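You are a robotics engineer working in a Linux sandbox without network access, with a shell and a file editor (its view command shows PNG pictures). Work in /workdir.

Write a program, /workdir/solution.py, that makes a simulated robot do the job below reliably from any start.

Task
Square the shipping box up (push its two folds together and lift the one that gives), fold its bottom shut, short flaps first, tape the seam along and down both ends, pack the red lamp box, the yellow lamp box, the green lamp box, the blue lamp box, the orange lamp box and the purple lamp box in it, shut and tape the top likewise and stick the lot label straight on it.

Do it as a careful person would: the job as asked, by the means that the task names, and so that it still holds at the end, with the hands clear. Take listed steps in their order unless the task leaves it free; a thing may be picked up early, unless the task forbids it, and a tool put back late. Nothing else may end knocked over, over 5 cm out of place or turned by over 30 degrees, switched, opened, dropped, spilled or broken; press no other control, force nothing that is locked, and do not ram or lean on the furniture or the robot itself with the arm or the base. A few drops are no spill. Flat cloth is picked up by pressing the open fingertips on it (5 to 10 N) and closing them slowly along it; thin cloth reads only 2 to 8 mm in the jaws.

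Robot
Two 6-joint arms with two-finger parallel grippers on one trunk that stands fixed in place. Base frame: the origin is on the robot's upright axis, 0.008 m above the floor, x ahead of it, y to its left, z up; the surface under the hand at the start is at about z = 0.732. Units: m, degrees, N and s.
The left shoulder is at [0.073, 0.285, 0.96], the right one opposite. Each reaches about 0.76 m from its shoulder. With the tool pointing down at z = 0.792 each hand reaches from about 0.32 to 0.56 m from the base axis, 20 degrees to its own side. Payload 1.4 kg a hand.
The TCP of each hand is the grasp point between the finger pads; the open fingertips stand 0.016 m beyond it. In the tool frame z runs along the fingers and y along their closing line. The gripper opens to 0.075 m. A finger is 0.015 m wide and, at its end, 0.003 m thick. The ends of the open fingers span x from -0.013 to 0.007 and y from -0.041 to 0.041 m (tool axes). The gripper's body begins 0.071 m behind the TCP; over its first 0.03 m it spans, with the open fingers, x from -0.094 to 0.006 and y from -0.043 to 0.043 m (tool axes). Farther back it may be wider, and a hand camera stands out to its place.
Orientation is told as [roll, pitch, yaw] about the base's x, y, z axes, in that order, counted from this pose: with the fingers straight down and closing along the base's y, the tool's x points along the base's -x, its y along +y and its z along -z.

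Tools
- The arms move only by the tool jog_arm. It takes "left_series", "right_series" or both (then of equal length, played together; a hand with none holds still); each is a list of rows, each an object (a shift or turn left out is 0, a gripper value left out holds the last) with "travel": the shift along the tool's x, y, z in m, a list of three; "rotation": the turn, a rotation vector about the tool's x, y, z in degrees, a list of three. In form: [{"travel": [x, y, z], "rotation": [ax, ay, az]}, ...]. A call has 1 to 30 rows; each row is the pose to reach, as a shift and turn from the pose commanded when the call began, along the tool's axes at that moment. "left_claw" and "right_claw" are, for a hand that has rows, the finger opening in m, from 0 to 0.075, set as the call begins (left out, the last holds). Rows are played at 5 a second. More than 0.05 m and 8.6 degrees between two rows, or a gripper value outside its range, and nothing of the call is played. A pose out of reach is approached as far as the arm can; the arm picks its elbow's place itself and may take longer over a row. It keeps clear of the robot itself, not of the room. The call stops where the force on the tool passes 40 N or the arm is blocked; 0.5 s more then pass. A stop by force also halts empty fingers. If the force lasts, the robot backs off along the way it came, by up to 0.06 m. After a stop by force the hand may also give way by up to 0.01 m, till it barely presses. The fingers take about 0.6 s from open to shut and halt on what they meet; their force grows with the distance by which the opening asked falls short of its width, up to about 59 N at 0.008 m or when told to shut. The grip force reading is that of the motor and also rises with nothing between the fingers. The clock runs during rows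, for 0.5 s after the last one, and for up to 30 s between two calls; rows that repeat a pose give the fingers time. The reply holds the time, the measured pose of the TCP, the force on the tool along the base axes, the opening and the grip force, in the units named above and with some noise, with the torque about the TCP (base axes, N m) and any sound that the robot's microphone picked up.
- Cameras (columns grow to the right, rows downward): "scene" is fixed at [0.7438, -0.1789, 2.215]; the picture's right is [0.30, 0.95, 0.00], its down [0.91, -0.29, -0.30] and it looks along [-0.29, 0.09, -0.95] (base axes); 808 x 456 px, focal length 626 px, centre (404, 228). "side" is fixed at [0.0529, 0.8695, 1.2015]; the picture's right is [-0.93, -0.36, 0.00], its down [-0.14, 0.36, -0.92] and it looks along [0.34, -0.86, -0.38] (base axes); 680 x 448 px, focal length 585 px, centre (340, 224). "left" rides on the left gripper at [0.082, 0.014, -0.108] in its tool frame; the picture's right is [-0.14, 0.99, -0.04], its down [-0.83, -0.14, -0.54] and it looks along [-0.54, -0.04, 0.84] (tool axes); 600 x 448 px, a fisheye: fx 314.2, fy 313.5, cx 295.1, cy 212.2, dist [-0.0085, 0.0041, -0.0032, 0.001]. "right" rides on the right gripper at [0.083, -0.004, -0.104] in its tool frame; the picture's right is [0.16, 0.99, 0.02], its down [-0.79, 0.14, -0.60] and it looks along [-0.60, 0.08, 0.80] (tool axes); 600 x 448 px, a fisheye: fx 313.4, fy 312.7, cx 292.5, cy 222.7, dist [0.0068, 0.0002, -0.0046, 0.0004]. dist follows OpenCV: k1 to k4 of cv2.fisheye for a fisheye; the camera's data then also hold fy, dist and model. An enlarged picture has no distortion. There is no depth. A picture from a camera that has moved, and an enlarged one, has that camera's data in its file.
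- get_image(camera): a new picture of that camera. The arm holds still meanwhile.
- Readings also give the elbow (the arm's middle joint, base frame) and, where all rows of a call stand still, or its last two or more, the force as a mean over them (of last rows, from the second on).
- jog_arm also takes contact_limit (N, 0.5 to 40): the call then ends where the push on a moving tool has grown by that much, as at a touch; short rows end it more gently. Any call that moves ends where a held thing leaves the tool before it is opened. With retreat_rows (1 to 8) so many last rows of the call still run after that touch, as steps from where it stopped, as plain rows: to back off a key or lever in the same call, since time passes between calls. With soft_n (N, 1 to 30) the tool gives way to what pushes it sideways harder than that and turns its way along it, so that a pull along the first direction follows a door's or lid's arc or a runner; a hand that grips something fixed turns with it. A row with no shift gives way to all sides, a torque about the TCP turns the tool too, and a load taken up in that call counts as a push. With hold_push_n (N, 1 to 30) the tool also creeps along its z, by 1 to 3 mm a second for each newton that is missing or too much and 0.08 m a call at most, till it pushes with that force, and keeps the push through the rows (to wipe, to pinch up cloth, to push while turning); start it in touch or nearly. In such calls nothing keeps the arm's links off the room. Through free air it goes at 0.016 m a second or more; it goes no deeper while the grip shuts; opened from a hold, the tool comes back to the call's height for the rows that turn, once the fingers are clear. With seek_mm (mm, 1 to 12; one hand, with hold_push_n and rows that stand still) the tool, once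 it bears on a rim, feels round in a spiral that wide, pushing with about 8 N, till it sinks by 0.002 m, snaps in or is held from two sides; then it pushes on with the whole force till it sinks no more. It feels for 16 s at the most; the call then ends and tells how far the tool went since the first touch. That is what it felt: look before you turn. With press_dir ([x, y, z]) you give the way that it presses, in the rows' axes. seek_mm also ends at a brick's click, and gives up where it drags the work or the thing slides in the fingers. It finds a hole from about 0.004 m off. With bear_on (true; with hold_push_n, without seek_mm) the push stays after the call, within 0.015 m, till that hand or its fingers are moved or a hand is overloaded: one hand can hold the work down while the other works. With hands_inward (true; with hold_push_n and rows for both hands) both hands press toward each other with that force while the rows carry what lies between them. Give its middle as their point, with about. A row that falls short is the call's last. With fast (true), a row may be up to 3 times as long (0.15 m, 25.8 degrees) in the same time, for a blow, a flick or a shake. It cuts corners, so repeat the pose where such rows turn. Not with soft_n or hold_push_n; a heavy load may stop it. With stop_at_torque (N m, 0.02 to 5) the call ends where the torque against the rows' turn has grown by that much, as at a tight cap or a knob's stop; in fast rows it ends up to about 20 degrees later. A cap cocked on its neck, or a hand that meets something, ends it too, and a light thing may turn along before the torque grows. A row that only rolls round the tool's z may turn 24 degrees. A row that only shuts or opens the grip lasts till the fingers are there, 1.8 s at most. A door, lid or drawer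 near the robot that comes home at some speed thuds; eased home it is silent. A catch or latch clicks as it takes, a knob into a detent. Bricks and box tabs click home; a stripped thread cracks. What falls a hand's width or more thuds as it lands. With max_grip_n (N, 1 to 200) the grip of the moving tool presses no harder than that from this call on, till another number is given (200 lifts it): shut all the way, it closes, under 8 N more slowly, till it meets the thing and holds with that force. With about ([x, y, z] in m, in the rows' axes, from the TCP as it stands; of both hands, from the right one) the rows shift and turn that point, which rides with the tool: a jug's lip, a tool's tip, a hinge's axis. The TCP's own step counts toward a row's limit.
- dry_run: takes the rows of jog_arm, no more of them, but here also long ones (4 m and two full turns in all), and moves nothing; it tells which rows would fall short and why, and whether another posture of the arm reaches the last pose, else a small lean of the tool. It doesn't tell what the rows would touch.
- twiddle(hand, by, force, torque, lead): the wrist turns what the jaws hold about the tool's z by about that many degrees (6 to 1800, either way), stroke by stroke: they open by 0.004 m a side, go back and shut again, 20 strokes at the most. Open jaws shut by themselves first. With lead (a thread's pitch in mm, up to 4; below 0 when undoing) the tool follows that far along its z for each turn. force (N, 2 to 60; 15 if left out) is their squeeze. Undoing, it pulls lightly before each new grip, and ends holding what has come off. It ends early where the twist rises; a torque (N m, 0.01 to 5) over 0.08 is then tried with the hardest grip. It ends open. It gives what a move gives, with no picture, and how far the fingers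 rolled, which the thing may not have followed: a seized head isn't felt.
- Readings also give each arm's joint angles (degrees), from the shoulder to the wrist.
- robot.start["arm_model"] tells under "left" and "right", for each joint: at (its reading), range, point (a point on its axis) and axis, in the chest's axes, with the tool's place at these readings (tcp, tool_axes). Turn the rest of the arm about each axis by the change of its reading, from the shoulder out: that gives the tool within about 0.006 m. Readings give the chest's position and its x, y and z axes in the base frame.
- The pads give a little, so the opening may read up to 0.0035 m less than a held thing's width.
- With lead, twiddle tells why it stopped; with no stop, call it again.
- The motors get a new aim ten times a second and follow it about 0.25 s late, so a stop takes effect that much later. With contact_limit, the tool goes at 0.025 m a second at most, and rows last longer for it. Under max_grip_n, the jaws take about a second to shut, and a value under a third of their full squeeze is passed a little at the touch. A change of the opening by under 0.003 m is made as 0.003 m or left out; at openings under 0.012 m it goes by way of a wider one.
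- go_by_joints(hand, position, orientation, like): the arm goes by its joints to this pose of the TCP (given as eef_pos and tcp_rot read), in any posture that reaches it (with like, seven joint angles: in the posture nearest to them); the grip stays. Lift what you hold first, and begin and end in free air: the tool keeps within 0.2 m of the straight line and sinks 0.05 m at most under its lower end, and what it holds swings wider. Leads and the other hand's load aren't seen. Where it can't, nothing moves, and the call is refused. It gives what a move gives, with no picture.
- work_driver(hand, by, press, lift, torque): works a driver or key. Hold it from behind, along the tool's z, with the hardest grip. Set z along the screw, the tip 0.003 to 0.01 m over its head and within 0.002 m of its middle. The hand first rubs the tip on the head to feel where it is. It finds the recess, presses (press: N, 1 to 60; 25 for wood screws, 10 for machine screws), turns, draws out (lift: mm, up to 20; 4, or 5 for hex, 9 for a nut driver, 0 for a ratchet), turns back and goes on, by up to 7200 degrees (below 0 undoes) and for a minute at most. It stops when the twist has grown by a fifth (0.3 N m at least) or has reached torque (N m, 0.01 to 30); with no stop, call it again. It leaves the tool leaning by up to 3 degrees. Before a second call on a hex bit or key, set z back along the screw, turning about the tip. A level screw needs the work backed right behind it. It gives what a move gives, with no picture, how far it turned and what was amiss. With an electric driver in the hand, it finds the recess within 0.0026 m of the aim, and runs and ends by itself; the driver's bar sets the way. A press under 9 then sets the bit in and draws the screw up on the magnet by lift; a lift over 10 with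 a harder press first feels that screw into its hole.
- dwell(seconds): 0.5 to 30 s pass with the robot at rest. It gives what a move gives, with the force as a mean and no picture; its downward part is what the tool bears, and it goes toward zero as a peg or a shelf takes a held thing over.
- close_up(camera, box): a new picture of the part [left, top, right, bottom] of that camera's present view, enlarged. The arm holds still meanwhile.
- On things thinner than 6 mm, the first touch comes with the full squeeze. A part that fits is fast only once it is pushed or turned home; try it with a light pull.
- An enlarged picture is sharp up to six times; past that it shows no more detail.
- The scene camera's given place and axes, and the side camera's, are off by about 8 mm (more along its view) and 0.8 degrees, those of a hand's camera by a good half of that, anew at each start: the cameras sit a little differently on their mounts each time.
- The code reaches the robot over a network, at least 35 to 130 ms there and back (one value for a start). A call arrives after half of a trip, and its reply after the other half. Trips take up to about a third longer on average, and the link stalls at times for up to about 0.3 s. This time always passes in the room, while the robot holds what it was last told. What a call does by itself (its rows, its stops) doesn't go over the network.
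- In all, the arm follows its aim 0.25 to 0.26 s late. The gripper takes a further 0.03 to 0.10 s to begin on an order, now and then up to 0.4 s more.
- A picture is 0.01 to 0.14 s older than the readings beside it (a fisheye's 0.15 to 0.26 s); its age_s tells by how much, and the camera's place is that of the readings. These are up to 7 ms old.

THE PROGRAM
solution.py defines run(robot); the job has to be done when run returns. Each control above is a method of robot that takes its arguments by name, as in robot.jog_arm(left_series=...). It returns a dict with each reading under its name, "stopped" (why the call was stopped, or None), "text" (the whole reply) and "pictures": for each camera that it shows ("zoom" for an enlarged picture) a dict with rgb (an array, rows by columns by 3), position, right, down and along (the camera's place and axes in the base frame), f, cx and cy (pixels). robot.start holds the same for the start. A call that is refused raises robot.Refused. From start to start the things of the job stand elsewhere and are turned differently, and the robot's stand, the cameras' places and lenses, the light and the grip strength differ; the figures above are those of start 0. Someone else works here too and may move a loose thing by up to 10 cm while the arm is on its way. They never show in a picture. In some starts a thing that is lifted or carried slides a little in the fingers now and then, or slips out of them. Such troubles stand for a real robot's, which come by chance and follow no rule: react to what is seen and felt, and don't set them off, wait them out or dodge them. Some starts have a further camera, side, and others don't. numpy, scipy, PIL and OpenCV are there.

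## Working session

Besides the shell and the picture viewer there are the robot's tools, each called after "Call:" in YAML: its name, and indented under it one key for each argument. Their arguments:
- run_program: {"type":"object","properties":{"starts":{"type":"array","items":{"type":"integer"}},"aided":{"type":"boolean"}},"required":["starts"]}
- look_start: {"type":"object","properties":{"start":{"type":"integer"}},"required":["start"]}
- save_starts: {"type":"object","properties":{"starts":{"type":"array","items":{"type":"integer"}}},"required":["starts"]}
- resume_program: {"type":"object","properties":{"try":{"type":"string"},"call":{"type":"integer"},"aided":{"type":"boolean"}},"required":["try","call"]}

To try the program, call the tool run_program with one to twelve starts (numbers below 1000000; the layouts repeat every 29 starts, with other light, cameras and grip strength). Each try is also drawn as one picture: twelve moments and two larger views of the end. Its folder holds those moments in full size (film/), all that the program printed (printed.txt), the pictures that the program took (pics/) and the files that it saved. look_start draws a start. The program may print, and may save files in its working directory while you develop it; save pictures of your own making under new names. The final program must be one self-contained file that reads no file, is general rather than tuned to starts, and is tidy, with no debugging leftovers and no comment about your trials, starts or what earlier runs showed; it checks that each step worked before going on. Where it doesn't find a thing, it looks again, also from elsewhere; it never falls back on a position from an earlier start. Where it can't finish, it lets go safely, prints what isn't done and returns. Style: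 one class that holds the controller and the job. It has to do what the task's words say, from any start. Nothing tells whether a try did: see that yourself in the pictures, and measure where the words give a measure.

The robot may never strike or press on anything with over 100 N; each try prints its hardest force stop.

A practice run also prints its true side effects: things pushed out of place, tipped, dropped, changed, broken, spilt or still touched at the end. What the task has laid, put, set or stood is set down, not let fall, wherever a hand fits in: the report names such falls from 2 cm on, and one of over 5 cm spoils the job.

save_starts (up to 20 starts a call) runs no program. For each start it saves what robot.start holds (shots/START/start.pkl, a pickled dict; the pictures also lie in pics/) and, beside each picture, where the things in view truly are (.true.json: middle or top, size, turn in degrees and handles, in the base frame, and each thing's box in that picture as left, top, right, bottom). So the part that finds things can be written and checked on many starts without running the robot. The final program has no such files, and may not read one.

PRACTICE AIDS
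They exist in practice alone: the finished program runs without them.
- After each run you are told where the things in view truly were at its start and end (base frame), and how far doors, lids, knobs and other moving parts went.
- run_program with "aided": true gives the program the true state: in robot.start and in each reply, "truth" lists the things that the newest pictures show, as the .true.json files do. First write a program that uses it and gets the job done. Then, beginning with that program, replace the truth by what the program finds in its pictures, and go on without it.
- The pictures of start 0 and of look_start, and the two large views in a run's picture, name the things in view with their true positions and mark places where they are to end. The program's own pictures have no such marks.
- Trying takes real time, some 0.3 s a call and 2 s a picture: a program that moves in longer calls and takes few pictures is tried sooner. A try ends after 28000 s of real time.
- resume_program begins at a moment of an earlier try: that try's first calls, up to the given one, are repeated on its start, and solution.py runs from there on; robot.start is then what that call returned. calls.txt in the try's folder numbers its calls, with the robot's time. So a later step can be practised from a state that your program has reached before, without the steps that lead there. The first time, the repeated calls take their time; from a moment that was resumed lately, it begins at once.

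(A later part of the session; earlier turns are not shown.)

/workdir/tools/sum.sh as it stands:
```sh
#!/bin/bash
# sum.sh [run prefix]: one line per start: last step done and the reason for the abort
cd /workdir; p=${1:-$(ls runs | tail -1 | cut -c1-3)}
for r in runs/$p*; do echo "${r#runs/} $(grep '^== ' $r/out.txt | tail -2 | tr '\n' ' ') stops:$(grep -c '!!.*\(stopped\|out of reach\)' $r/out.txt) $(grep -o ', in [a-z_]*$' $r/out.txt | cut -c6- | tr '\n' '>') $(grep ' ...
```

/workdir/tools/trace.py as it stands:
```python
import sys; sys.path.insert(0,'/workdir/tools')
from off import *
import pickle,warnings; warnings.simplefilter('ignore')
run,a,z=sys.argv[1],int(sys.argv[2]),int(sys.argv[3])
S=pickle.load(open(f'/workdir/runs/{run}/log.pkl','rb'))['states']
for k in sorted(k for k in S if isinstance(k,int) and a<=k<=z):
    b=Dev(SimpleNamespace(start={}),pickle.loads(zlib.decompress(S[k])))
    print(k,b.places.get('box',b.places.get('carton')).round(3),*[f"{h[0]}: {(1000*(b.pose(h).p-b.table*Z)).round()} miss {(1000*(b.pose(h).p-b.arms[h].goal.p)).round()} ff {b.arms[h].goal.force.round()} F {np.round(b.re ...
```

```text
truly, at the end (base frame, m): shipping box middle [0.524, 0.014, 0.791], turned -69.0 degrees; red lamp box middle [0.467, 0.061, 0.783], turned 20.0 degrees; shipping box inside top [0.452, -0.014, 0.741], turned -69.0 degrees; yellow lamp box middle [0.519, -0.065, 0.783], turned 109.0 degrees; green lamp box middle [0.495, -0.001, 0.779], turned -158.0 degrees; blue lamp box middle [0.408, 0.039, 0.783], turned -160.0 degrees; orange lamp box middle [0.46, -0.086, 0.783], turned 20.0 degrees; purple lamp box middle [0.433, -0.024, 0.779], turned 20.0 degrees; lot label middle [0.489, -0.001, 0.849], turned -159.0 degrees; shipping box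 right top flap middle [0.479, -0.085, 0.843], turned to 89.9 degrees (shut 90.0, open 0.0); shipping box back top flap middle [0.418, -0.032, 0.847], turned to 90.2 degrees (shut 90.0, open 0.0); shipping box back wall middle [0.382, -0.045, 0.791], turned to 91.7 degrees (shut 90.0, open 0.0); shipping box right wall middle [0.493, -0.12, 0.791], turned to 88.3 degrees (shut 90.0, open 0.0); label feeder middle [0.506, 0.437, 0.771], turned -95.0 degrees; packing tape roll middle [0.503, -0.576, 0.757], turned -43.0 degrees
truly, parts that move: shipping box front bottom flap turns from 90 (shut) to 0 (open) degrees: 0 at the start, -5.2 to 90.3 on the way, 90 at the end; shipping box left bottom flap turns from 90 (shut) to 0 (open) degrees: 0 at the start, 0 to 108.3 on the way, 89.7 at the end; shipping box back bottom flap turns from 90 (shut) to 0 (open) degrees: 0 at the start, -5.8 to 90.3 on the way, 90 at the end; shipping box right bottom flap turns from 90 (shut) to 0 (open) degrees: -0 at the start, -0 to 107 on the way, 89.8 at the end; shipping box left wall turns from 90 (shut) to 0 (open) degrees: 2 at the start, 2 to 135 on the way, 88.3 at the end; shipping box back wall turns from 90 (shut) to 0 (open) degrees: 178 at the start, 45 to 178 on the way, 91.7 at the end; shipping box left top flap turns from 90 (shut) to 0 (open) degrees: 0 at the start, 0 to 100.2 on the way, 89.9 at the end; shipping box front top flap turns from 90 (shut) to 0 (open) degrees: 0 at the start, -0.2 to 90.3 on the way, 90.2 at the end

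start 187: the program ran to its end; ended at 226 s after 124 calls; force stops 0; side effects: none; picture: runs/131_start187/film.png
truly, at the start (base frame, m): shipping box middle [0.492, 0.159, 0.733], turned -84.0 degrees; red lamp box middle [0.411, -0.474, 0.772], turned -100.0 degrees; shipping box inside top [0.443, 0.154, 0.81], turned -84.0 degrees; yellow lamp box middle [0.412, -0.155, 0.772], turned -158.0 degrees; green lamp box middle [0.445, -0.269, 0.772], turned -144.0 degrees; blue lamp box middle [0.621, -0.353, 0.772], turned -103.0 degrees; orange lamp box middle [0.554, -0.19, 0.772], turned 78.0 degrees; purple lamp box middle [0.459, -0.352, 0.772], turned -163.0 degrees; lot label middle [0.495, 0.534, 0.806], turned -66.0 degrees; shipping box back bottom flap middle [0.414, 0.0, 0.742], turned to 0.0 degrees (shut 90.0, open 0.0); shipping box front bottom flap middle [0.399, 0.149, 0.733], turned to 0.0 degrees (shut 90.0, open 0.0); shipping box left bottom flap middle [0.399, 0.185, 0.74], turned to 0.0 degrees (shut 90.0, open 0.0); shipping box right bottom flap middle [0.422, -0.034, 0.736], turned to -0.0 degrees (shut 90.0, open 0.0); shipping box back wall middle [0.508, 0.01, 0.742], turned to 178.0 degrees (shut 90.0, open 0.0); shipping box left wall middle [0.488, 0.194, 0.74], turned to 2.0 degrees (shut 90.0, open 0.0); shipping box back top flap middle [0.601, 0.02, 0.742], turned to 0.0 degrees (shut 90.0, open 0.0)
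truly, at the end (base frame, m): shipping box middle [0.492, 0.159, 0.733], turned -84.0 degrees; red lamp box middle [0.411, -0.474, 0.772], turned -100.0 degrees; shipping box inside top [0.443, 0.154, 0.81], turned -84.0 degrees; yellow lamp box middle [0.412, -0.155, 0.772], turned -158.0 degrees; green lamp box middle [0.445, -0.269, 0.772], turned -144.0 degrees; blue lamp box middle [0.621, -0.353, 0.772], turned -103.0 degrees; orange lamp box middle [0.554, -0.19, 0.772], turned 78.0 degrees; purple lamp box middle [0.459, -0.352, 0.772], turned -163.0 degrees; lot label middle [0.495, 0.535, 0.806], turned -66.0 degrees; blue tape gun middle [0.446, 0.399, 0.781], turned 28.0 degrees; shipping box left wall middle [0.488, 0.194, 0.74], turned to 2.0 degrees (shut 90.0, open 0.0); shipping box left top flap middle [0.578, 0.203, 0.74], turned to 0.0 degrees (shut 90.0, open 0.0); shipping box left bottom flap middle [0.399, 0.185, 0.74], turned to 0.0 degrees (shut 90.0, open 0.0); shipping box front top flap middle [0.585, 0.169, 0.733], turned to 0.0 degrees (shut 90.0, open 0.0); shipping box front bottom flap middle [0.399, 0.149, 0.733], turned to 0.0 degrees (shut 90.0, open 0.0); label feeder middle [0.53, 0.55, 0.769], turned -66.0 degrees
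truly, parts that move: shipping box back bottom flap turns from 90 (shut) to 0 (open) degrees: 0 at the start, 0 to 0 on the way, 0 at the end; shipping box front bottom flap turns from 90 (shut) to 0 (open) degrees: 0 at the start, 0 to 0 on the way, 0 at the end; shipping box left bottom flap turns from 90 (shut) to 0 (open) degrees: 0 at the start, 0 to 0 on the way, 0 at the end; shipping box right bottom flap turns from 90 (shut) to 0 (open) degrees: -0 at the start, -0 to -0 on the way, -0 at the end; shipping box back wall turns from 90 (shut) to 0 (open) degrees: 178 at the start, 178 to 178 on the way, 178 at the end; shipping box left wall turns from 90 (shut) to 0 (open) degrees: 2 at the start, 2 to 2 on the way, 2 at the end; shipping box back top flap turns from 90 (shut) to 0 (open) degrees: 0 at the start, 0 to 0 on the way, 0 at the end; shipping box left top flap turns from 90 (shut) to 0 (open) degrees: 0 at the start, 0 to 0 on the way, 0 at the end

start 188: the program ran to its end; ended at 1125 s after 524 calls; force stops 0; side effects: none; picture: runs/131_start188/film.png
truly, at the start (base frame, m): shipping box middle [0.521, -0.067, 0.739], turned -90.0 degrees; red lamp box middle [0.452, -0.467, 0.78], turned 172.0 degrees; shipping box inside top [0.472, -0.066, 0.816], turned -90.0 degrees; yellow lamp box middle [0.341, -0.311, 0.78], turned 48.0 degrees; green lamp box middle [0.332, -0.506, 0.78], turned -105.0 degrees; blue lamp box middle [0.542, -0.489, 0.78], turned 118.0 degrees; orange lamp box middle [0.336, -0.582, 0.78], turned 62.0 degrees; purple lamp box middle [0.587, -0.393, 0.78], turned 124.0 degrees; lot label middle [0.502, 0.366, 0.812], turned -84.0 degrees; shipping box back bottom flap middle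 [0.427, -0.216, 0.748], turned to 0.0 degrees (shut 90.0, open 0.0); label feeder middle [0.54, 0.369, 0.775], turned -84.0 degrees; blue tape gun middle [0.497, 0.184, 0.766], turned -6.0 degrees; shipping box back wall middle [0.521, -0.216, 0.748], turned to 178.0 degrees (shut 90.0, open 0.0); shipping box front bottom flap middle [0.427, -0.066, 0.739], turned to 0.0 degrees (shut 90.0, open 0.0); shipping box left bottom flap middle [0.431, -0.031, 0.745], turned to 0.0 degrees (shut 90.0, open 0.0); shipping box back top flap middle [0.615, -0.217, 0.748], turned to 0.0 degrees (shut 90.0, open 0.0)
truly, at the end (base frame, m): shipping box middle [0.505, -0.016, 0.795], turned -63.0 degrees; red lamp box middle [0.447, 0.026, 0.788], turned -155.0 degrees; shipping box inside top [0.436, -0.051, 0.745], turned -63.0 degrees; yellow lamp box middle [0.508, -0.09, 0.788], turned -155.0 degrees; green lamp box middle [0.478, -0.032, 0.784], turned -63.0 degrees; blue lamp box middle [0.389, 0.0, 0.788], turned 116.0 degrees; orange lamp box middle [0.453, -0.118, 0.788], turned -154.0 degrees; purple lamp box middle [0.42, -0.055, 0.784], turned 118.0 degrees; lot label middle [0.471, -0.036, 0.852], turned -153.0 degrees
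truly, parts that move: shipping box back bottom flap turns from 90 (shut) to 0 (open) degrees: 0 at the start, -6.8 to 90.3 on the way, 90 at the end; shipping box back wall turns from 90 (shut) to 0 (open) degrees: 178 at the start, 45 to 178 on the way, 91.2 at the end; shipping box front bottom flap turns from 90 (shut) to 0 (open) degrees: 0 at the start, -4.6 to 90.3 on the way, 90 at the end; shipping box left bottom flap turns from 90 (shut) to 0 (open) degrees: 0 at the start, 0 to 107.9 on the way, 89.7 at the end; shipping box back top flap turns from 90 (shut) to 0 (open) degrees: 0 at the start, -6.3 to 90.3 on the way, 90.2 at the end; shipping box left wall turns from 90 (shut) to 0 (open) degrees: 2 at the start, 2 to 135 on the way, 88.8 at the end; shipping box left top flap turns from 90 (shut) to 0 (open) degrees: 0 at the start, 0 to 96 on the way, 89.9 at the end; shipping box front top flap turns from 90 (shut) to 0 (open) degrees: 0 at the start, -1.3 to 90.3 on the way, 90.2 at the end

start 189: the program ran to its end; ended at 1102 s after 532 calls; force stops 0; side effects: none; picture: runs/131_start189/film.png
truly, at the start (base frame, m): shipping box middle [0.545, -0.013, 0.743], turned -109.0 degrees; red lamp box middle [0.448, -0.561, 0.784], turned 107.0 degrees; shipping box inside top [0.498, 0.002, 0.819], turned -109.0 degrees; yellow lamp box middle [0.503, -0.453, 0.784], turned 8.0 degrees; green lamp box middle [0.374, -0.39, 0.784], turned -173.0 degrees; blue lamp box middle [0.366, -0.522, 0.784], turned -105.0 degrees; orange lamp box middle [0.546, -0.329, 0.784], turned -45.0 degrees; purple lamp box middle [0.454, -0.312, 0.784], turned -55.0 degrees; lot label middle [0.59, 0.384, 0.816], turned -104.0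 degrees; shipping box back bottom flap middle [0.408, -0.126, 0.752], turned to 0.0 degrees (shut 90.0, open 0.0); shipping box right bottom flap middle [0.401, -0.16, 0.745], turned to -0.0 degrees (shut 90.0, open 0.0); shipping box front bottom flap middle [0.456, 0.016, 0.743], turned to 0.0 degrees (shut 90.0, open 0.0); shipping box left bottom flap middle [0.471, 0.048, 0.749], turned to 0.0 degrees (shut 90.0, open 0.0); shipping box back wall middle [0.497, -0.156, 0.752], turned to 178.0 degrees (shut 90.0, open 0.0); shipping box left wall middle [0.556, 0.02, 0.749], turned to 2.0 degrees (shut 90.0, open 0.0); shipping box back top flap middle [0.586, -0.185, 0.752], turned to 0.0 degrees (shut 90.0, open 0.0)
truly, at the end (base frame, m): shipping box middle [0.542, 0.017, 0.798], turned -67.0 degrees; red lamp box middle [0.485, 0.064, 0.791], turned 20.0 degrees; shipping box inside top [0.472, -0.014, 0.749], turned -67.0 degrees; yellow lamp box middle [0.544, -0.057, 0.791], turned -158.0 degrees; green lamp box middle [0.515, 0.002, 0.787], turned -158.0 degrees; blue lamp box middle [0.426, 0.04, 0.791], turned 112.0 degrees; orange lamp box middle [0.483, -0.085, 0.791], turned 111.0 degrees; purple lamp box middle [0.455, -0.022, 0.787], turned 24.0 degrees; lot label middle [0.503, -0.001, 0.856], turned -157.0 degrees
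truly, parts that move: shipping box back bottom flap turns from 90 (shut) to 0 (open) degrees: 0 at the start, -6.5 to 90.3 on the way, 90 at the end; shipping box right bottom flap turns from 90 (shut) to 0 (open) degrees: -0 at the start, -0 to 104.8 on the way, 89.7 at the end; shipping box front bottom flap turns from 90 (shut) to 0 (open) degrees: 0 at the start, -5.1 to 90.3 on the way, 90 at the end; shipping box left bottom flap turns from 90 (shut) to 0 (open) degrees: 0 at the start, 0 to 109.3 on the way, 89.7 at the end; shipping box back wall turns from 90 (shut) to 0 (open) degrees: 178 at the start, 45 to 178 on the way, 90.8 at the end; shipping box left wall turns from 90 (shut) to 0 (open) degrees: 2 at the start, 2 to 135 on the way, 89.2 at the end; shipping box back top flap turns from 90 (shut) to 0 (open) degrees: 0 at the start, -6.2 to 90.3 on the way, 90.2 at the end; shipping box left top flap turns from 90 (shut) to 0 (open) degrees: 0 at the start, 0 to 95.6 on the way, 89.9 at the end

start 190: the program ran to its end; ended at 1145 s after 544 calls; force stops 0; side effects: none; picture: runs/131_start190/film.png
truly, at the start (base frame, m): shipping box middle [0.458, 0.165, 0.748], turned -70.0 degrees; red lamp box middle [0.509, -0.27, 0.789], turned 140.0 degrees; shipping box inside top [0.412, 0.148, 0.825], turned -70.0 degrees; yellow lamp box middle [0.393, -0.291, 0.789], turned 3.0 degrees; green lamp box middle [0.585, -0.236, 0.789], turned -48.0 degrees; blue lamp box middle [0.571, -0.153, 0.789], turned 124.0 degrees; orange lamp box middle [0.437, -0.18, 0.789], turned 125.0 degrees; purple lamp box middle [0.373, -0.131, 0.789], turned -71.0 degrees; lot label middle [0.361, 0.6, 0.821], turned -93.0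 degrees; shipping box left bottom flap middle [0.362, 0.167, 0.754], turned to 0.0 degrees (shut 90.0, open 0.0); shipping box front bottom flap middle [0.37, 0.133, 0.748], turned to 0.0 degrees (shut 90.0, open 0.0); shipping box left wall middle [0.446, 0.198, 0.754], turned to 2.0 degrees (shut 90.0, open 0.0); shipping box back bottom flap middle [0.421, -0.008, 0.757], turned to 0.0 degrees (shut 90.0, open 0.0); shipping box right bottom flap middle [0.437, -0.04, 0.751], turned to -0.0 degrees (shut 90.0, open 0.0); shipping box back wall middle [0.509, 0.024, 0.757], turned to 178.0 degrees (shut 90.0, open 0.0); shipping box left top flap middle [0.531, 0.229, 0.754], turned to 0.0 degrees (shut 90.0, open 0.0)
truly, at the end (base frame, m): shipping box middle [0.506, 0.096, 0.804], turned -66.0 degrees; red lamp box middle [0.453, 0.14, 0.797], turned 22.0 degrees; shipping box inside top [0.436, 0.065, 0.754], turned -66.0 degrees; yellow lamp box middle [0.507, 0.021, 0.797], turned -158.0 degrees; green lamp box middle [0.482, 0.083, 0.793], turned -157.0 degrees; blue lamp box middle [0.396, 0.116, 0.797], turned 20.0 degrees; orange lamp box middle [0.449, -0.002, 0.797], turned -69.0 degrees; purple lamp box middle [0.422, 0.059, 0.793], turned 112.0 degrees; lot label middle [0.471, 0.082, 0.861], turned -156.0 degrees; shipping box left top flap middle [0.407, 0.131, 0.855], turned to 89.9 degrees (shut 90.0, open 0.0); shipping box right top flap middle [0.466, -0.004, 0.855], turned to 89.9 degrees (shut 90.0, open 0.0); shipping box left wall middle [0.391, 0.166, 0.804], turned to 88.9 degrees (shut 90.0, open 0.0); shipping box back top flap middle [0.402, 0.047, 0.859], turned to 90.2 degrees (shut 90.0, open 0.0); shipping box back wall middle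 [0.367, 0.031, 0.804], turned to 91.1 degrees (shut 90.0, open 0.0); shipping box right wall middle [0.482, -0.038, 0.804], turned to 88.9 degrees (shut 90.0, open 0.0); label feeder middle [0.399, 0.598, 0.784], turned -93.0 degrees
truly, parts that move: shipping box left bottom flap turns from 90 (shut) to 0 (open) degrees: 0 at the start, 0 to 111.3 on the way, 89.7 at the end; shipping box front bottom flap turns from 90 (shut) to 0 (open) degrees: 0 at the start, -10.3 to 90.3 on the way, 90 at the end; shipping box left wall turns from 90 (shut) to 0 (open) degrees: 2 at the start, 2 to 135 on the way, 88.9 at the end; shipping box back bottom flap turns from 90 (shut) to 0 (open) degrees: 0 at the start, -3.8 to 90.3 on the way, 90 at the end; shipping box right bottom flap turns from 90 (shut) to 0 (open) degrees: -0 at the start, -0 to 107.1 on the way, 89.8 at the end; shipping box back wall turns from 90 (shut) to 0 (open) degrees: 178 at the start, 45 to 178 on the way, 91.1 at the end; shipping box left top flap turns from 90 (shut) to 0 (open) degrees: 0 at the start, 0 to 98.3 on the way, 89.9 at the end; shipping box front top flap turns from 90 (shut) to 0 (open) degrees: 0 at the start, -0.8 to 90.3 on the way, 90.2 at the end

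start 191: the program ran to its end; ended at 1040 s after 529 calls; force stops 0; side effects: none; picture: runs/131_start191/film.png
truly, at the start (base frame, m): red lamp box middle [0.6, -0.232, 0.787], turned -146.0 degrees; shipping box inside top [0.456, 0.149, 0.824], turned -86.0 degrees; yellow lamp box middle [0.384, -0.202, 0.787], turned 75.0 degrees; green lamp box middle [0.462, -0.434, 0.787], turned 131.0 degrees; blue lamp box middle [0.529, -0.375, 0.787], turned -83.0 degrees; orange lamp box middle [0.399, -0.304, 0.787], turned -175.0 degrees; purple lamp box middle [0.49, -0.188, 0.787], turned -64.0 degrees; lot label middle [0.462, 0.494, 0.82], turned -90.0 degrees; shipping box back bottom flap middle [0.422, -0.004, 0.756], turned to 0.0 degrees (shut 90.0, open 0.0); shipping box right bottom flap middle [0.428, -0.039, 0.75], turned to -0.0 degrees (shut 90.0, open 0.0); shipping box front bottom flap middle [0.412, 0.146, 0.747], turned to 0.0 degrees (shut 90.0, open 0.0); shipping box left bottom flap middle [0.413, 0.181, 0.754], turned to 0.0 degrees (shut 90.0, open 0.0); shipping box back wall middle [0.515, 0.002, 0.756], turned to 178.0 degrees (shut 90.0, open 0.0); shipping box left wall middle [0.503, 0.187, 0.754], turned to 2.0 degrees (shut 90.0, open 0.0); shipping box back top flap middle [0.609, 0.009, 0.756], turned to 0.0 degrees (shut 90.0, open 0.0); shipping box front top flap middle [0.599, 0.158, 0.747], turned to 0.0 degrees (shut 90.0, open 0.0)
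truly, at the end (base frame, m): shipping box middle [0.51, 0.089, 0.803], turned -65.0 degrees; red lamp box middle [0.456, 0.134, 0.794], turned 24.0 degrees; shipping box inside top [0.44, 0.056, 0.753], turned -65.0 degrees; yellow lamp box middle [0.509, 0.015, 0.794], turned -156.0 degrees; green lamp box middle [0.483, 0.075, 0.79], turned -155.0 degrees; blue lamp box middle [0.397, 0.108, 0.794], turned 113.0 degrees; orange lamp box middle [0.451, -0.011, 0.794], turned 24.0 degrees; purple lamp box middle [0.423, 0.052, 0.79], turned 25.0 degrees; lot label middle [0.475, 0.071, 0.86], turned -155.0 degrees; shipping box left top flap middle [0.41, 0.122, 0.855], turned to 89.9 degrees (shut 90.0, open 0.0); shipping box left wall middle [0.393, 0.156, 0.803], turned to 88.7 degrees (shut 90.0, open 0.0); label feeder middle [0.5, 0.494, 0.783], turned -90.0 degrees; blue tape gun middle [0.511, 0.327, 0.774], turned 3.0 degrees
truly, parts that move: shipping box back bottom flap turns from 90 (shut) to 0 (open) degrees: 0 at the start, -3.9 to 90.3 on the way, 90 at the end; shipping box right bottom flap turns from 90 (shut) to 0 (open) degrees: -0 at the start, -0 to 108.5 on the way, 89.8 at the end; shipping box front bottom flap turns from 90 (shut) to 0 (open) degrees: 0 at the start, -4.2 to 90.3 on the way, 90 at the end; shipping box left bottom flap turns from 90 (shut) to 0 (open) degrees: 0 at the start, 0 to 110.1 on the way, 89.7 at the end; shipping box back wall turns from 90 (shut) to 0 (open) degrees: 178 at the start, 45 to 178 on the way, 91.3 at the end; shipping box left wall turns from 90 (shut) to 0 (open) degrees: 2 at the start, 2 to 135 on the way, 88.7 at the end; shipping box back top flap turns from 90 (shut) to 0 (open) degrees: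 0 at the start, -4.4 to 90.3 on the way, 90.2 at the end; shipping box front top flap turns from 90 (shut) to 0 (open) degrees: 0 at the start, -1.4 to 90.3 on the way, 90.2 at the end
```

```bash
cd /workdir; bash tools/sum.sh
```

```text
131_start126 == [222] t=439.1 s5 == [301] t=571.4 end  stops:0 run>main>see_through>insist>lay_strip>insist> RuntimeError: the tape doesn't stick on the left end
131_start173 == [590] t=1178.9 s19 == [590] t=1178.9 end  stops:0  
131_start179 == [515] t=1044.5 s19 == [515] t=1044.5 end  stops:0  
131_start183 == [526] t=1051.8 s19 == [526] t=1051.8 end  stops:0  
131_start184 == [554] t=1160.5 s19 == [554] t=1160.5 end  stops:0  
131_start185 == [588] t=1231.4 s19 == [588] t=1231.4 end  stops:1  
131_start186 == [527] t=1047.3 s19 == [527] t=1047.3 end  stops:0  
131_start187 == [75] t=120.2 s1 == [124] t=226.1 end  stops:1 run>main>see_through>find_fallen>locate> InterruptedError: a thing has slipped out of the left hand
RuntimeError: the gun isn't to be seen
131_start188 == [524] t=1124.8 s19 == [524] t=1124.8 end  stops:0  
131_start189 == [532] t=1101.6 s19 == [532] t=1101.6 end  stops:0  
131_start190 == [544] t=1144.3 s19 == [544] t=1144.3 end  stops:0  
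131_start191 == [529] t=1040.2 s19 == [529] t=1040.2 end  stops:0  
```

```bash
cd /workdir; sed -n '/ s5$/,/ABORT/p' runs/131_start126/out.txt | cut -c1-150; echo; sed -n '/ s1$/,/ABORT/p' runs/131_start187/out.txt | cut -c1-150 | head -30; grep -n 'AGAIN\|nudge 0\.\|repark\|stopped' runs/131*/out.txt | cut -c10-150
```

```text
== [222] t=439.1 s5
   done: fold its bottom shut cpu 2
   box [  0.425   0.075 -73.213  87.872  90.065  89.683  90.     90.   ] 0.97
   taping ease 0.4719972261440422 -0.9563047559630355
   gun ease 0.6567122478581208
   box [  0.431   0.077 -72.929  87.828  89.766  89.71   90.     90.   ] 0.75
[235] reach (travel) -171.3 left [-26.  38.  13. 135.  73.  77.]
   seat [ 0.0005 -0.0001  0.0001 -0.1605 -0.4036 -0.4942] 0.81
   roll [ 1.9  3.9 -0.5] 0.3 up 0
   press [-8.  3.  2.] [ 5. -1. -6.] 0
 -41R -46 -50 -49 -43 -34R -27 -18R -8 10R[255] !! heard: snap
 6S   box [  0.426   0.076 -71.091  85.824  90.156  89.617  89.603  90.   ] 0.77
   seat [ 0.0002 -0.0001  0.0002 -0.0862  0.6456 -0.0964] 0.76
   roll [ 5.3  0.8 -0.8] 0.31 up -0.4
   press [-2.  5.  4.] [-2. -4. -1.] 5
 -18 -13 -25 -32 -41 -49 -59   AGAIN: the tape doesn't stick on the left end
   seat [ 0.0005 -0.0002  0.0002 -0.0458  0.6324  0.3267] 0.75
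   roll [ 4.5 -2.4 -0.6] 0.32 up -1.4
   press [-1.  5.  4.] [-2. -5. -3.] 5
 -19 -14 -21 -30 -39 -48 -56   AGAIN: the tape doesn't stick on the left end
   seat [ 0.0005 -0.0003  0.0003 -0.019   0.553   0.3349] 0.73
   roll [ 4.8 -1.8 -0.6] 0.31 up -0.7
   press [0. 5. 5.] [-4. -8. -6.] 5
 -18 -11 -22 -30 -39 -47 -56   AGAIN: the tape doesn't stick on the left end
ABORT Traceback (most recent call last):

== [75] t=120.2 s1
   done: find the things cpu 16
[84] !! stopped in row 25 (left hand): the held thing left the tool; the commanded pose is now the measured one
   FALLEN ('left', 'gun') [0.3813 0.4965 0.7841]
ABORT    raise InterruptedError(f"a thing has slipped out of the {hand} hand")
start126/out.txt:14:   AGAIN: the carton doesn't open
start126/out.txt:73: -18 -13 -25 -32 -41 -49 -59   AGAIN: the tape doesn't stick on the left end
start126/out.txt:77: -19 -14 -21 -30 -39 -48 -56   AGAIN: the tape doesn't stick on the left end
start126/out.txt:81: -18 -11 -22 -30 -39 -47 -56   AGAIN: the tape doesn't stick on the left end
start173/out.txt:14:   AGAIN: the carton doesn't open
start173/out.txt:61:   repark -12.181760457562785 0.8081610987813268 1.0
start173/out.txt:71:   AGAIN: the tape gun keeps sliding in the fingers
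start173/out.txt:76:   AGAIN: the tape gun keeps sliding in the fingers
start179/out.txt:157:   nudge 0.012 -0.06 0.3
start183/out.txt:151:   nudge 0.012 0.02 0.28
start184/out.txt:157:   nudge 0.012 -0.13 0.3
start184/out.txt:173:   repark 0.5688637778409129 0.9462022372177181 0.9943434428267831
start185/out.txt:63:   AGAIN: the tape gun keeps sliding in the fingers
start185/out.txt:163:   nudge 0.012 -0.13 0.19
start185/out.txt:167:   nudge 0.012 -0.12 0.3
start185/out.txt:170:   nudge 0.012 -0.11 0.3
start185/out.txt:185:[467] !! stopped in row 1 (left hand): the held thing left the tool; the commanded pose is now the measured one
start185/out.txt:190:   repark 0.5923979722977013 0.6720750554038085 1.0
start187/out.txt:4:[84] !! stopped in row 25 (left hand): the held thing left the tool; the commanded pose is now the measured one
start188/out.txt:44:   nudge 0.04 -23.92 0.3
start191/out.txt:57:   repark -12.126665670448517 0.88998503204275 0.812071004637289
```

```bash
cd /workdir; ./py tools/trace.py 131_start126 250 256 | cut -c1-200; ./py tools/trace.py 131_start187 76 88 | cut -c1-200; ls runs/131_start187/pics | grep png | tr '\n' ' '; sed -n 180,196p runs/131_start185/out.txt | cut -c1-150;  sed -n 58,80p runs/131_start173/out.txt | cut -c1-150
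```

```text
250 [  0.428   0.085 -72.929  87.828] l: [477. -11. 371.] miss [-1. -1. -0.] ff [-2.  7.  0.] F [ 2. -4. -8.] r: [458.  60. 188.] miss [ 0. -5. -6.] ff [  1.  -5. -19.] F [-3.  3. 18.]
251 [  0.428   0.085 -72.929  87.828] l: [477. -16. 373.] miss [-1. -7.  2.] ff [0. 0. 0.] F [-2.  3. -6.] r: [458.  66. 191.] miss [ 2. -7. -4.] ff [  0.   0. -19.] F [-1. -3. 19.]
252 [  0.43    0.081 -72.929  87.828] l: [479. -13. 404.] miss [ 1. -2. -2.] ff [0. 0. 0.] F [-1.  1. -6.] r: [458.  65. 190.] miss [ 2. -8. -4.] ff [  0.   0. -19.] F [-2. -2. 19.]
253 [  0.43    0.081 -72.929  87.828] l: [474.  -1. 390.] miss [ 0. -4. -3.] ff [  0.   0. -10.] F [-1. -2.  8.] r: [458.  65. 190.] miss [ 2. -8. -5.] ff [  0.   0. -19.] F [ 0. -2. 18.]
254 [  0.43    0.081 -72.929  87.828] l: [474.  -0. 390.] miss [ 0. -4. -2.] ff [  0.   0. -10.] F [ 1. -2.  6.] r: [340.  28. 171.] miss [-0.  2.  3.] ff [0. 0. 0.] F [-0. -0.  2.]
256 [  0.43    0.081 -72.929  87.828] l: [391. 265. 360.] miss [-1. -1. -5.] ff [ 0.  0. -8.] F [ 1. -2.  5.] r: [340.  28. 171.] miss [0. 2. 3.] ff [0. 0. 0.] F [-0. -1.  0.]
76 [  0.493   0.161 -84.448] l: [421. 363.  94.] miss [2. 1. 4.] ff [0. 0. 0.] F [1. 1. 2.] r: [ 214. -399.  340.] miss [ 1. -3.  2.] ff [0. 0. 0.] F [0. 1. 1.]
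78 [  0.493   0.161 -84.448] l: [421. 363.  94.] miss [2. 1. 4.] ff [0. 0. 0.] F [0. 0. 1.] r: [ 214. -399.  340.] miss [ 1. -3.  2.] ff [0. 0. 0.] F [ 1. -0.  0.]
79 [  0.493   0.161 -84.448] l: [414. 363.  13.] miss [0. 2. 2.] ff [0. 0. 0.] F [-0.  1.  2.] r: [ 214. -399.  340.] miss [ 1. -3.  2.] ff [0. 0. 0.] F [1. 0. 1.]
82 [  0.493   0.161 -84.448] l: [414. 363.  13.] miss [1. 2. 2.] ff [0. 0. 0.] F [-1.  0.  1.] r: [ 214. -399.  340.] miss [ 1. -3.  2.] ff [0. 0. 0.] F [1. 0. 0.]
83 [  0.493   0.161 -84.448] l: [415. 362.  50.] miss [ 1.  0. -1.] ff [0. 0. 0.] F [-1. -0. -6.] r: [ 214. -399.  340.] miss [ 1. -3.  2.] ff [0. 0. 0.] F [1. 0. 0.]
000_left.png 000_right.png 000_scene.png 000_side.png 006_scene.png 007_zoom.png 008_zoom.png 012_left.png 015_left.png 019_left.png 022_left.png 026_left.png 029_left.png 033_left.png 036_left.png 042_right.png 045_right.png 049_right.png 052_right.png 056_right.png 060_right.png 063_right.png 067_right.png 069_zoom.png 071_zoom.png 072_zoom.png 073_zoom.png 074_zoom.png 075_zoom.png 076_zoom.png 077_zoom.png 078_zoom.png 079_scene.png 095_left.png 099_left.png 109_zoom.png 112_zoom.png 115_left.png 119_left.png 122_left.png 126_left.png 129_left.png 133_left.png 136_left.png 140_left.png 145_left.png 150_left.png    done: fold its top shut cpu 5
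   box [  0.47    0.041 -64.138  90.865  90.     89.698  89.425  90.   ] 0.98
   taping ease 0.005231620061180281 -0.9271838545667874
   gun ease 0.7316843188926984
   box [  0.47    0.041 -63.98   90.779  90.     89.66   89.478  90.   ] 0.98
[467] !! stopped in row 1 (left hand): the held thing left the tool; the commanded pose is now the measured one
   FALLEN ('left', 'gun') [0.5354 0.6164 0.8146]
   box [  0.47    0.041 -63.89   90.698  90.     89.721  89.481  90.   ] 0.97
   taping ease 0.0051277246154999585 -0.9271838545667874
   gun ease 0.5923979722977013
   repark 0.5923979722977013 0.6720750554038085 1.0
   box [  0.47    0.041 -63.876  90.634  90.     89.658  89.455  90.   ] 0.97
[486] reach (travel) -87.6 left [-45.  51.  13. 113.  68. 106.]
   seat [ 0.0024 -0.0006 -0.0001 -0.0449 -0.8595 -0.1108] 0.81
   roll [-1.5  6.4  0. ] 0.58 up 0
[491] reach -15.2 left [ 50.  65.  13.  65. 151.  63.]
   press [-3.  4.  6.] [ 7. -5. -7.] 15
   box [  0.423   0.07  -69.946  87.533  90.027  90.     90.     89.602] 0.99
   taping ease 0.5855960464733246 -0.8910065241883678
   gun ease -12.181760457562785
   repark -12.181760457562785 0.8081610987813268 1.0
[195] reach (travel) -27.1 left [  8.  63.  14.  98. 111.  72.]
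   seat [-0.0002  0.     -0.     -0.0051  0.0743  0.0358] 0.9
   box [  0.424   0.071 -69.826  87.225  89.813  90.     90.     89.67 ] 0.86
[204] reach (travel) -22.5 left [  8.  65.  14.  96. 111.  72.]
[213] reach (travel) -105.8 left [ 19.  46.  14. 118. 119. -97.]
   seat [ 0.0037 -0.0004  0.0001 -0.1451 -7.4794  0.2525] 0.84
[219] reach (travel) -131.7 left [ 19.  42.  14. 122. 118. -97.]
   seat [ 0.0032 -0.      0.0001 -0.0499 -7.0141  0.4349] 0.82
[223] !! the left forearm leant on something, up to 6 N
   AGAIN: the tape gun keeps sliding in the fingers
[235] reach (travel) -104.9 left [ 19.  46.  14. 117. 119. -99.]
   seat [ 0.0003 -0.0001 -0.     -0.112  -4.7927 -0.089 ] 0.84
[241] reach (travel) -108.9 left [ 19.  45.  14. 118. 118. -99.]
   seat [ 0.0047 -0.0001  0.     -0.1011 -8.7614  0.4703] 0.8
   AGAIN: the tape gun keeps sliding in the fingers
[257] reach (travel) -106.9 left [  18.   46.   14.  116.  119. -101.]
   seat [ 0.004  -0.0003 -0.     -0.069  -2.9958 -0.0345] 0.84
   roll [-0.6  0.1 -0.5] 0.57 up 0
   press [-4. -0.  2.] [ 6. -3. -7.] 1
```

View /workdir/runs/131_start187/film.png

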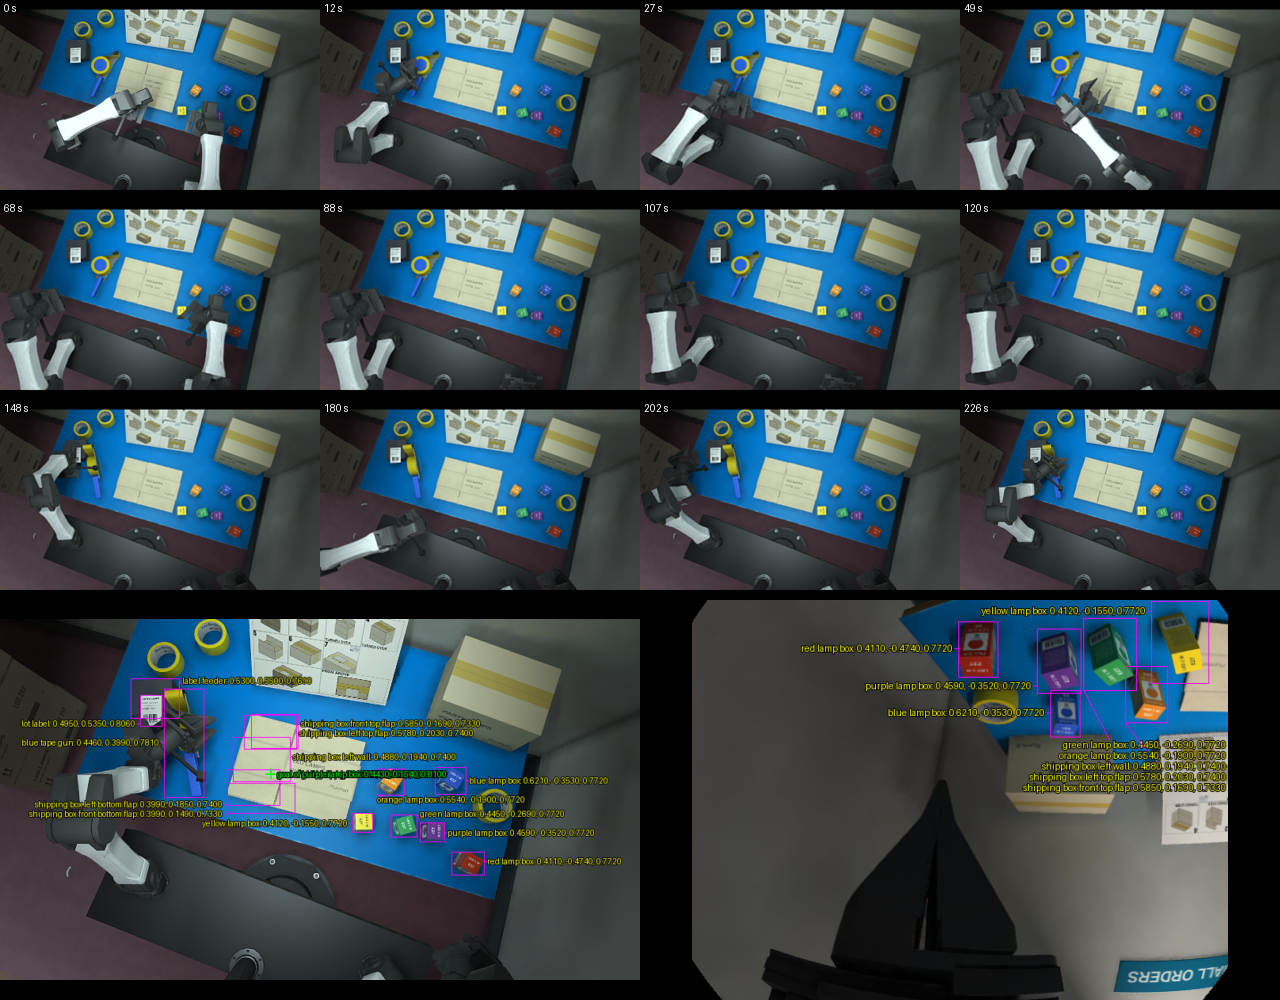

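```bash
cd /workdir; grep -n 'FALLEN\|held thing left' runs/*/out.txt | cut -c6-130; ls -d runs/11[6-9]_* runs/12[0234]_* runs/131* | wc -l; grep -n '^8[3-5]\b' runs/131_start187/calls.txt | cut -c1-200; cat runs/131_start187/printed.txt | head
```

```text
031_start3/out.txt:9:STOP stopped in row 4 (left hand): the held thing left the tool; the commanded pose is now the measured 
031_start3/out.txt:14:STOP stopped in row 3 (left hand): the held thing left the tool; the commanded pose is now the measured
031_start3/out.txt:17:STOP stopped in row 2 (left hand): the held thing left the tool; the commanded pose is now the measured
032_start3/out.txt:1:STOP stopped in row 6 (left hand): the held thing left the tool; the commanded pose is now the measured 
033_start3/out.txt:1:STOP stopped in row 6 (left hand): the held thing left the tool; the commanded pose is now the measured 
035_start3/out.txt:3:STOP stopped in row 7 (left hand): the held thing left the tool; the commanded pose is now the measured 
035_start3/out.txt:8:STOP stopped in row 6 (left hand): the held thing left the tool; the commanded pose is now the measured 
035_start3/out.txt:9:STOP stopped in row 3 (right hand): the held thing left the tool; the commanded pose is now the measured
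035_start3/out.txt:10:STOP stopped in row 3 (right hand): the held thing left the tool; the commanded pose is now the measure
038_start3/out.txt:5:STOP stopped in row 5 (right hand): the held thing left the tool; the commanded pose is now the measured
090_start6/out.txt:35:[188] !! stopped in row 10 (left hand): the held thing left the tool; the commanded pose is now the mea
093_start6/out.txt:29:[222] !! stopped in row 6 (right hand): the held thing left the tool; the commanded pose is now the mea
104_start0/out.txt:67:[211] !! stopped in row 5 (right hand): the held thing left the tool; the commanded pose is now the mea
104_start1/out.txt:68:[208] !! stopped in row 5 (right hand): the held thing left the tool; the commanded pose is now the mea
108_start9/out.txt:19:[205] !! stopped in row 1 (right hand): the held thing left the tool; the commanded pose is now the mea
110_start1/out.txt:65:[221] !! stopped in row 6 (right hand): the held thing left the tool; the commanded pose is now the mea
110_start4/out.txt:62: -22 -19 -13R -24 -33 -43R -51 -61[217] !! stopped in row 1 (right hand): the held thing left the tool;
110_start5/out.txt:58:[177] !! stopped in row 4 (left hand): the held thing left the tool; the commanded pose is now the meas
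110_start8/out.txt:62:[220] !! stopped in row 5 (right hand): the held thing left the tool; the commanded pose is now the mea
112_start0/out.txt:62:[224] !! stopped in row 5 (right hand): the held thing left the tool; the commanded pose is now the mea
112_start0/out.txt:168:[451] !! stopped in row 5 (right hand): the held thing left the tool; the commanded pose is now the me
112_start11/out.txt:67:[226] !! stopped in row 5 (right hand): the held thing left the tool; the commanded pose is now the me
112_start11/out.txt:175:[487] !! stopped in row 6 (right hand): the held thing left the tool; the commanded pose is now the m
112_start17/out.txt:159:[412] !! stopped in row 4 (left hand): the held thing left the tool; the commanded pose is now the me
112_start9/out.txt:64: -20 -18R -13 -26R -33 -42R -50 -58[215] !! stopped in row 1 (right hand): the held thing left the tool
116_start18/out.txt:66:[247] !! stopped in row 5 (right hand): the held thing left the tool; the commanded pose is now the me
116_start18/out.txt:173:[490] !! stopped in row 6 (right hand): the held thing left the tool; the commanded pose is now the m
116_start20/out.txt:74:[263] !! stopped in row 5 (right hand): the held thing left the tool; the commanded pose is now the me
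116_start20/out.txt:170: -61SR[502] !! stopped in row 1 (right hand): the held thing left the tool; the commanded pose is now
116_start22/out.txt:67: -22 -19R -13 -26R -34 -44R -51 -60[222] !! stopped in row 1 (right hand): the held thing left the too
116_start23/out.txt:67:[227] !! stopped in row 6 (right hand): the held thing left the tool; the commanded pose is now the me
116_start24/out.txt:63:[227] !! stopped in row 5 (right hand): the held thing left the tool; the commanded pose is now the me
116_start24/out.txt:153:[400] !! stopped in row 3 (left hand): the held thing left the tool; the commanded pose is now the me
116_start24/out.txt:154:   FALLEN ('left', 'gun') [0.3621 0.4848 0.8134]
116_start24/out.txt:166: -60SR[462] !! stopped in row 1 (right hand): the held thing left the tool; the commanded pose is now
117_start1/out.txt:65:[228] !! stopped in row 6 (right hand): the held thing left the tool; the commanded pose is now the mea
117_start1/out.txt:176: -63SR[490] !! stopped in row 1 (right hand): the held thing left the tool; the commanded pose is now 
117_start22/out.txt:64:[212] !! stopped in row 1 (right hand): the held thing left the tool; the commanded pose is now the me
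117_start4/out.txt:69:[227] !! stopped in row 1 (right hand): the held thing left the tool; the commanded pose is now the mea
117_start5/out.txt:195:[508] !! stopped in row 6 (right hand): the held thing left the tool; the commanded pose is now the me
117_start9/out.txt:65:[222] !! stopped in row 5 (right hand): the held thing left the tool; the commanded pose is now the mea
117_start9/out.txt:172:[474] !! stopped in row 5 (right hand): the held thing left the tool; the commanded pose is now the me
118_start22/out.txt:1:[212] !! stopped in row 1 (right hand): the held thing left the tool; the commanded pose is now the mea
119_start22/out.txt:2:[212] !! stopped in row 1 (right hand): the held thing left the tool; the commanded pose is now the mea
120_start12/out.txt:4:[84] !! stopped in row 3 (left hand): the held thing left the tool; the commanded pose is now the measu
120_start12/out.txt:5:   FALLEN ('left', 'gun') [0.5041 0.2313 0.8106]
120_start12/out.txt:170: -23 -21 -16 -26R -34 -42 -51R[484] !! stopped in row 5 (right hand): the held thing left the tool; t
120_start20/out.txt:73: -21 -18 -13R -24R -34 -42R -51 -60[260] !! stopped in row 1 (right hand): the held thing left the too
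120_start20/out.txt:177:[502] !! stopped in row 1 (right hand): the held thing left the tool; the commanded pose is now the m
120_start22/out.txt:68:[247] !! stopped in row 1 (right hand): the held thing left the tool; the commanded pose is now the me
120_start22/out.txt:179: -24 -20R -15 -26R -35 -44R -52[514] !! stopped in row 1 (right hand): the held thing left the tool; 
122_start123/out.txt:168: -22 -20 -15R -25R -34 -43R -51[483] !! stopped in row 1 (right hand): the held thing left the tool;
122_start127/out.txt:4:[83] !! stopped in row 4 (left hand): the held thing left the tool; the commanded pose is now the meas
122_start127/out.txt:5:   FALLEN ('left', 'gun') [0.5615 0.317  0.803 ]
122_start129/out.txt:64: -19 -18 -14 -21 -30 -38R -47 -55[230] !! stopped in row 1 (right hand): the held thing left the tool
122_start129/out.txt:166: -21 -19 -14R -23 -33 -41R -50[485] !! stopped in row 1 (right hand): the held thing left the tool; 
122_start131/out.txt:56:[178] !! stopped in row 1 (left hand): the held thing left the tool; the commanded pose is now the me
122_start131/out.txt:57:   FALLEN ('left', 'gun') [0.4418 0.5287 0.8134]
122_start131/out.txt:72: -18R -16 -12 -23R -32 -41R -50 -57[241] !! stopped in row 1 (right hand): the held thing left the to
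122_start131/out.txt:180: -20 -18R -13 -24R -31 -41R -49[482] !! stopped in row 1 (right hand): the held thing left the tool;
122_start134/out.txt:191: -54SR[549] !! stopped in row 1 (right hand): the held thing left the tool; the commanded pose is no
122_start134/out.txt:210: -55SR[623] !! stopped in row 4 (right hand): the held thing left the tool; the commanded pose is no
123_start126/out.txt:11:[108] !! stopped in row 3 (right hand): the held thing left the tool; the commanded pose is now the m
123_start126/out.txt:12:   FALLEN ('right', 'red') [ 0.3437 -0.2171  0.8331]
123_start170/out.txt:174: -16R -11[494] !! stopped in row 2 (right hand): the held thing left the tool; the commanded pose is
124_start126/out.txt:179:[462] !! stopped in row 3 (left hand): the held thing left the tool; the commanded pose is now the m
124_start126/out.txt:180:   FALLEN ('left', 'gun') [0.4989 0.3179 0.7939]
124_start177/out.txt:101: -14[275] !! stopped in row 2 (right hand): the held thing left the tool; the commanded pose is now 
131_start185/out.txt:185:[467] !! stopped in row 1 (left hand): the held thing left the tool; the commanded pose is now the m
131_start185/out.txt:186:   FALLEN ('left', 'gun') [0.5354 0.6164 0.8146]
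131_start187/out.txt:4:[84] !! stopped in row 25 (left hand): the held thing left the tool; the commanded pose is now the mea
131_start187/out.txt:5:   FALLEN ('left', 'gun') [0.3813 0.4965 0.7841]
85
83:83 140.7 s jog_arm
84:84 146.8 s jog_arm
85:85 148.2 s dwell
```

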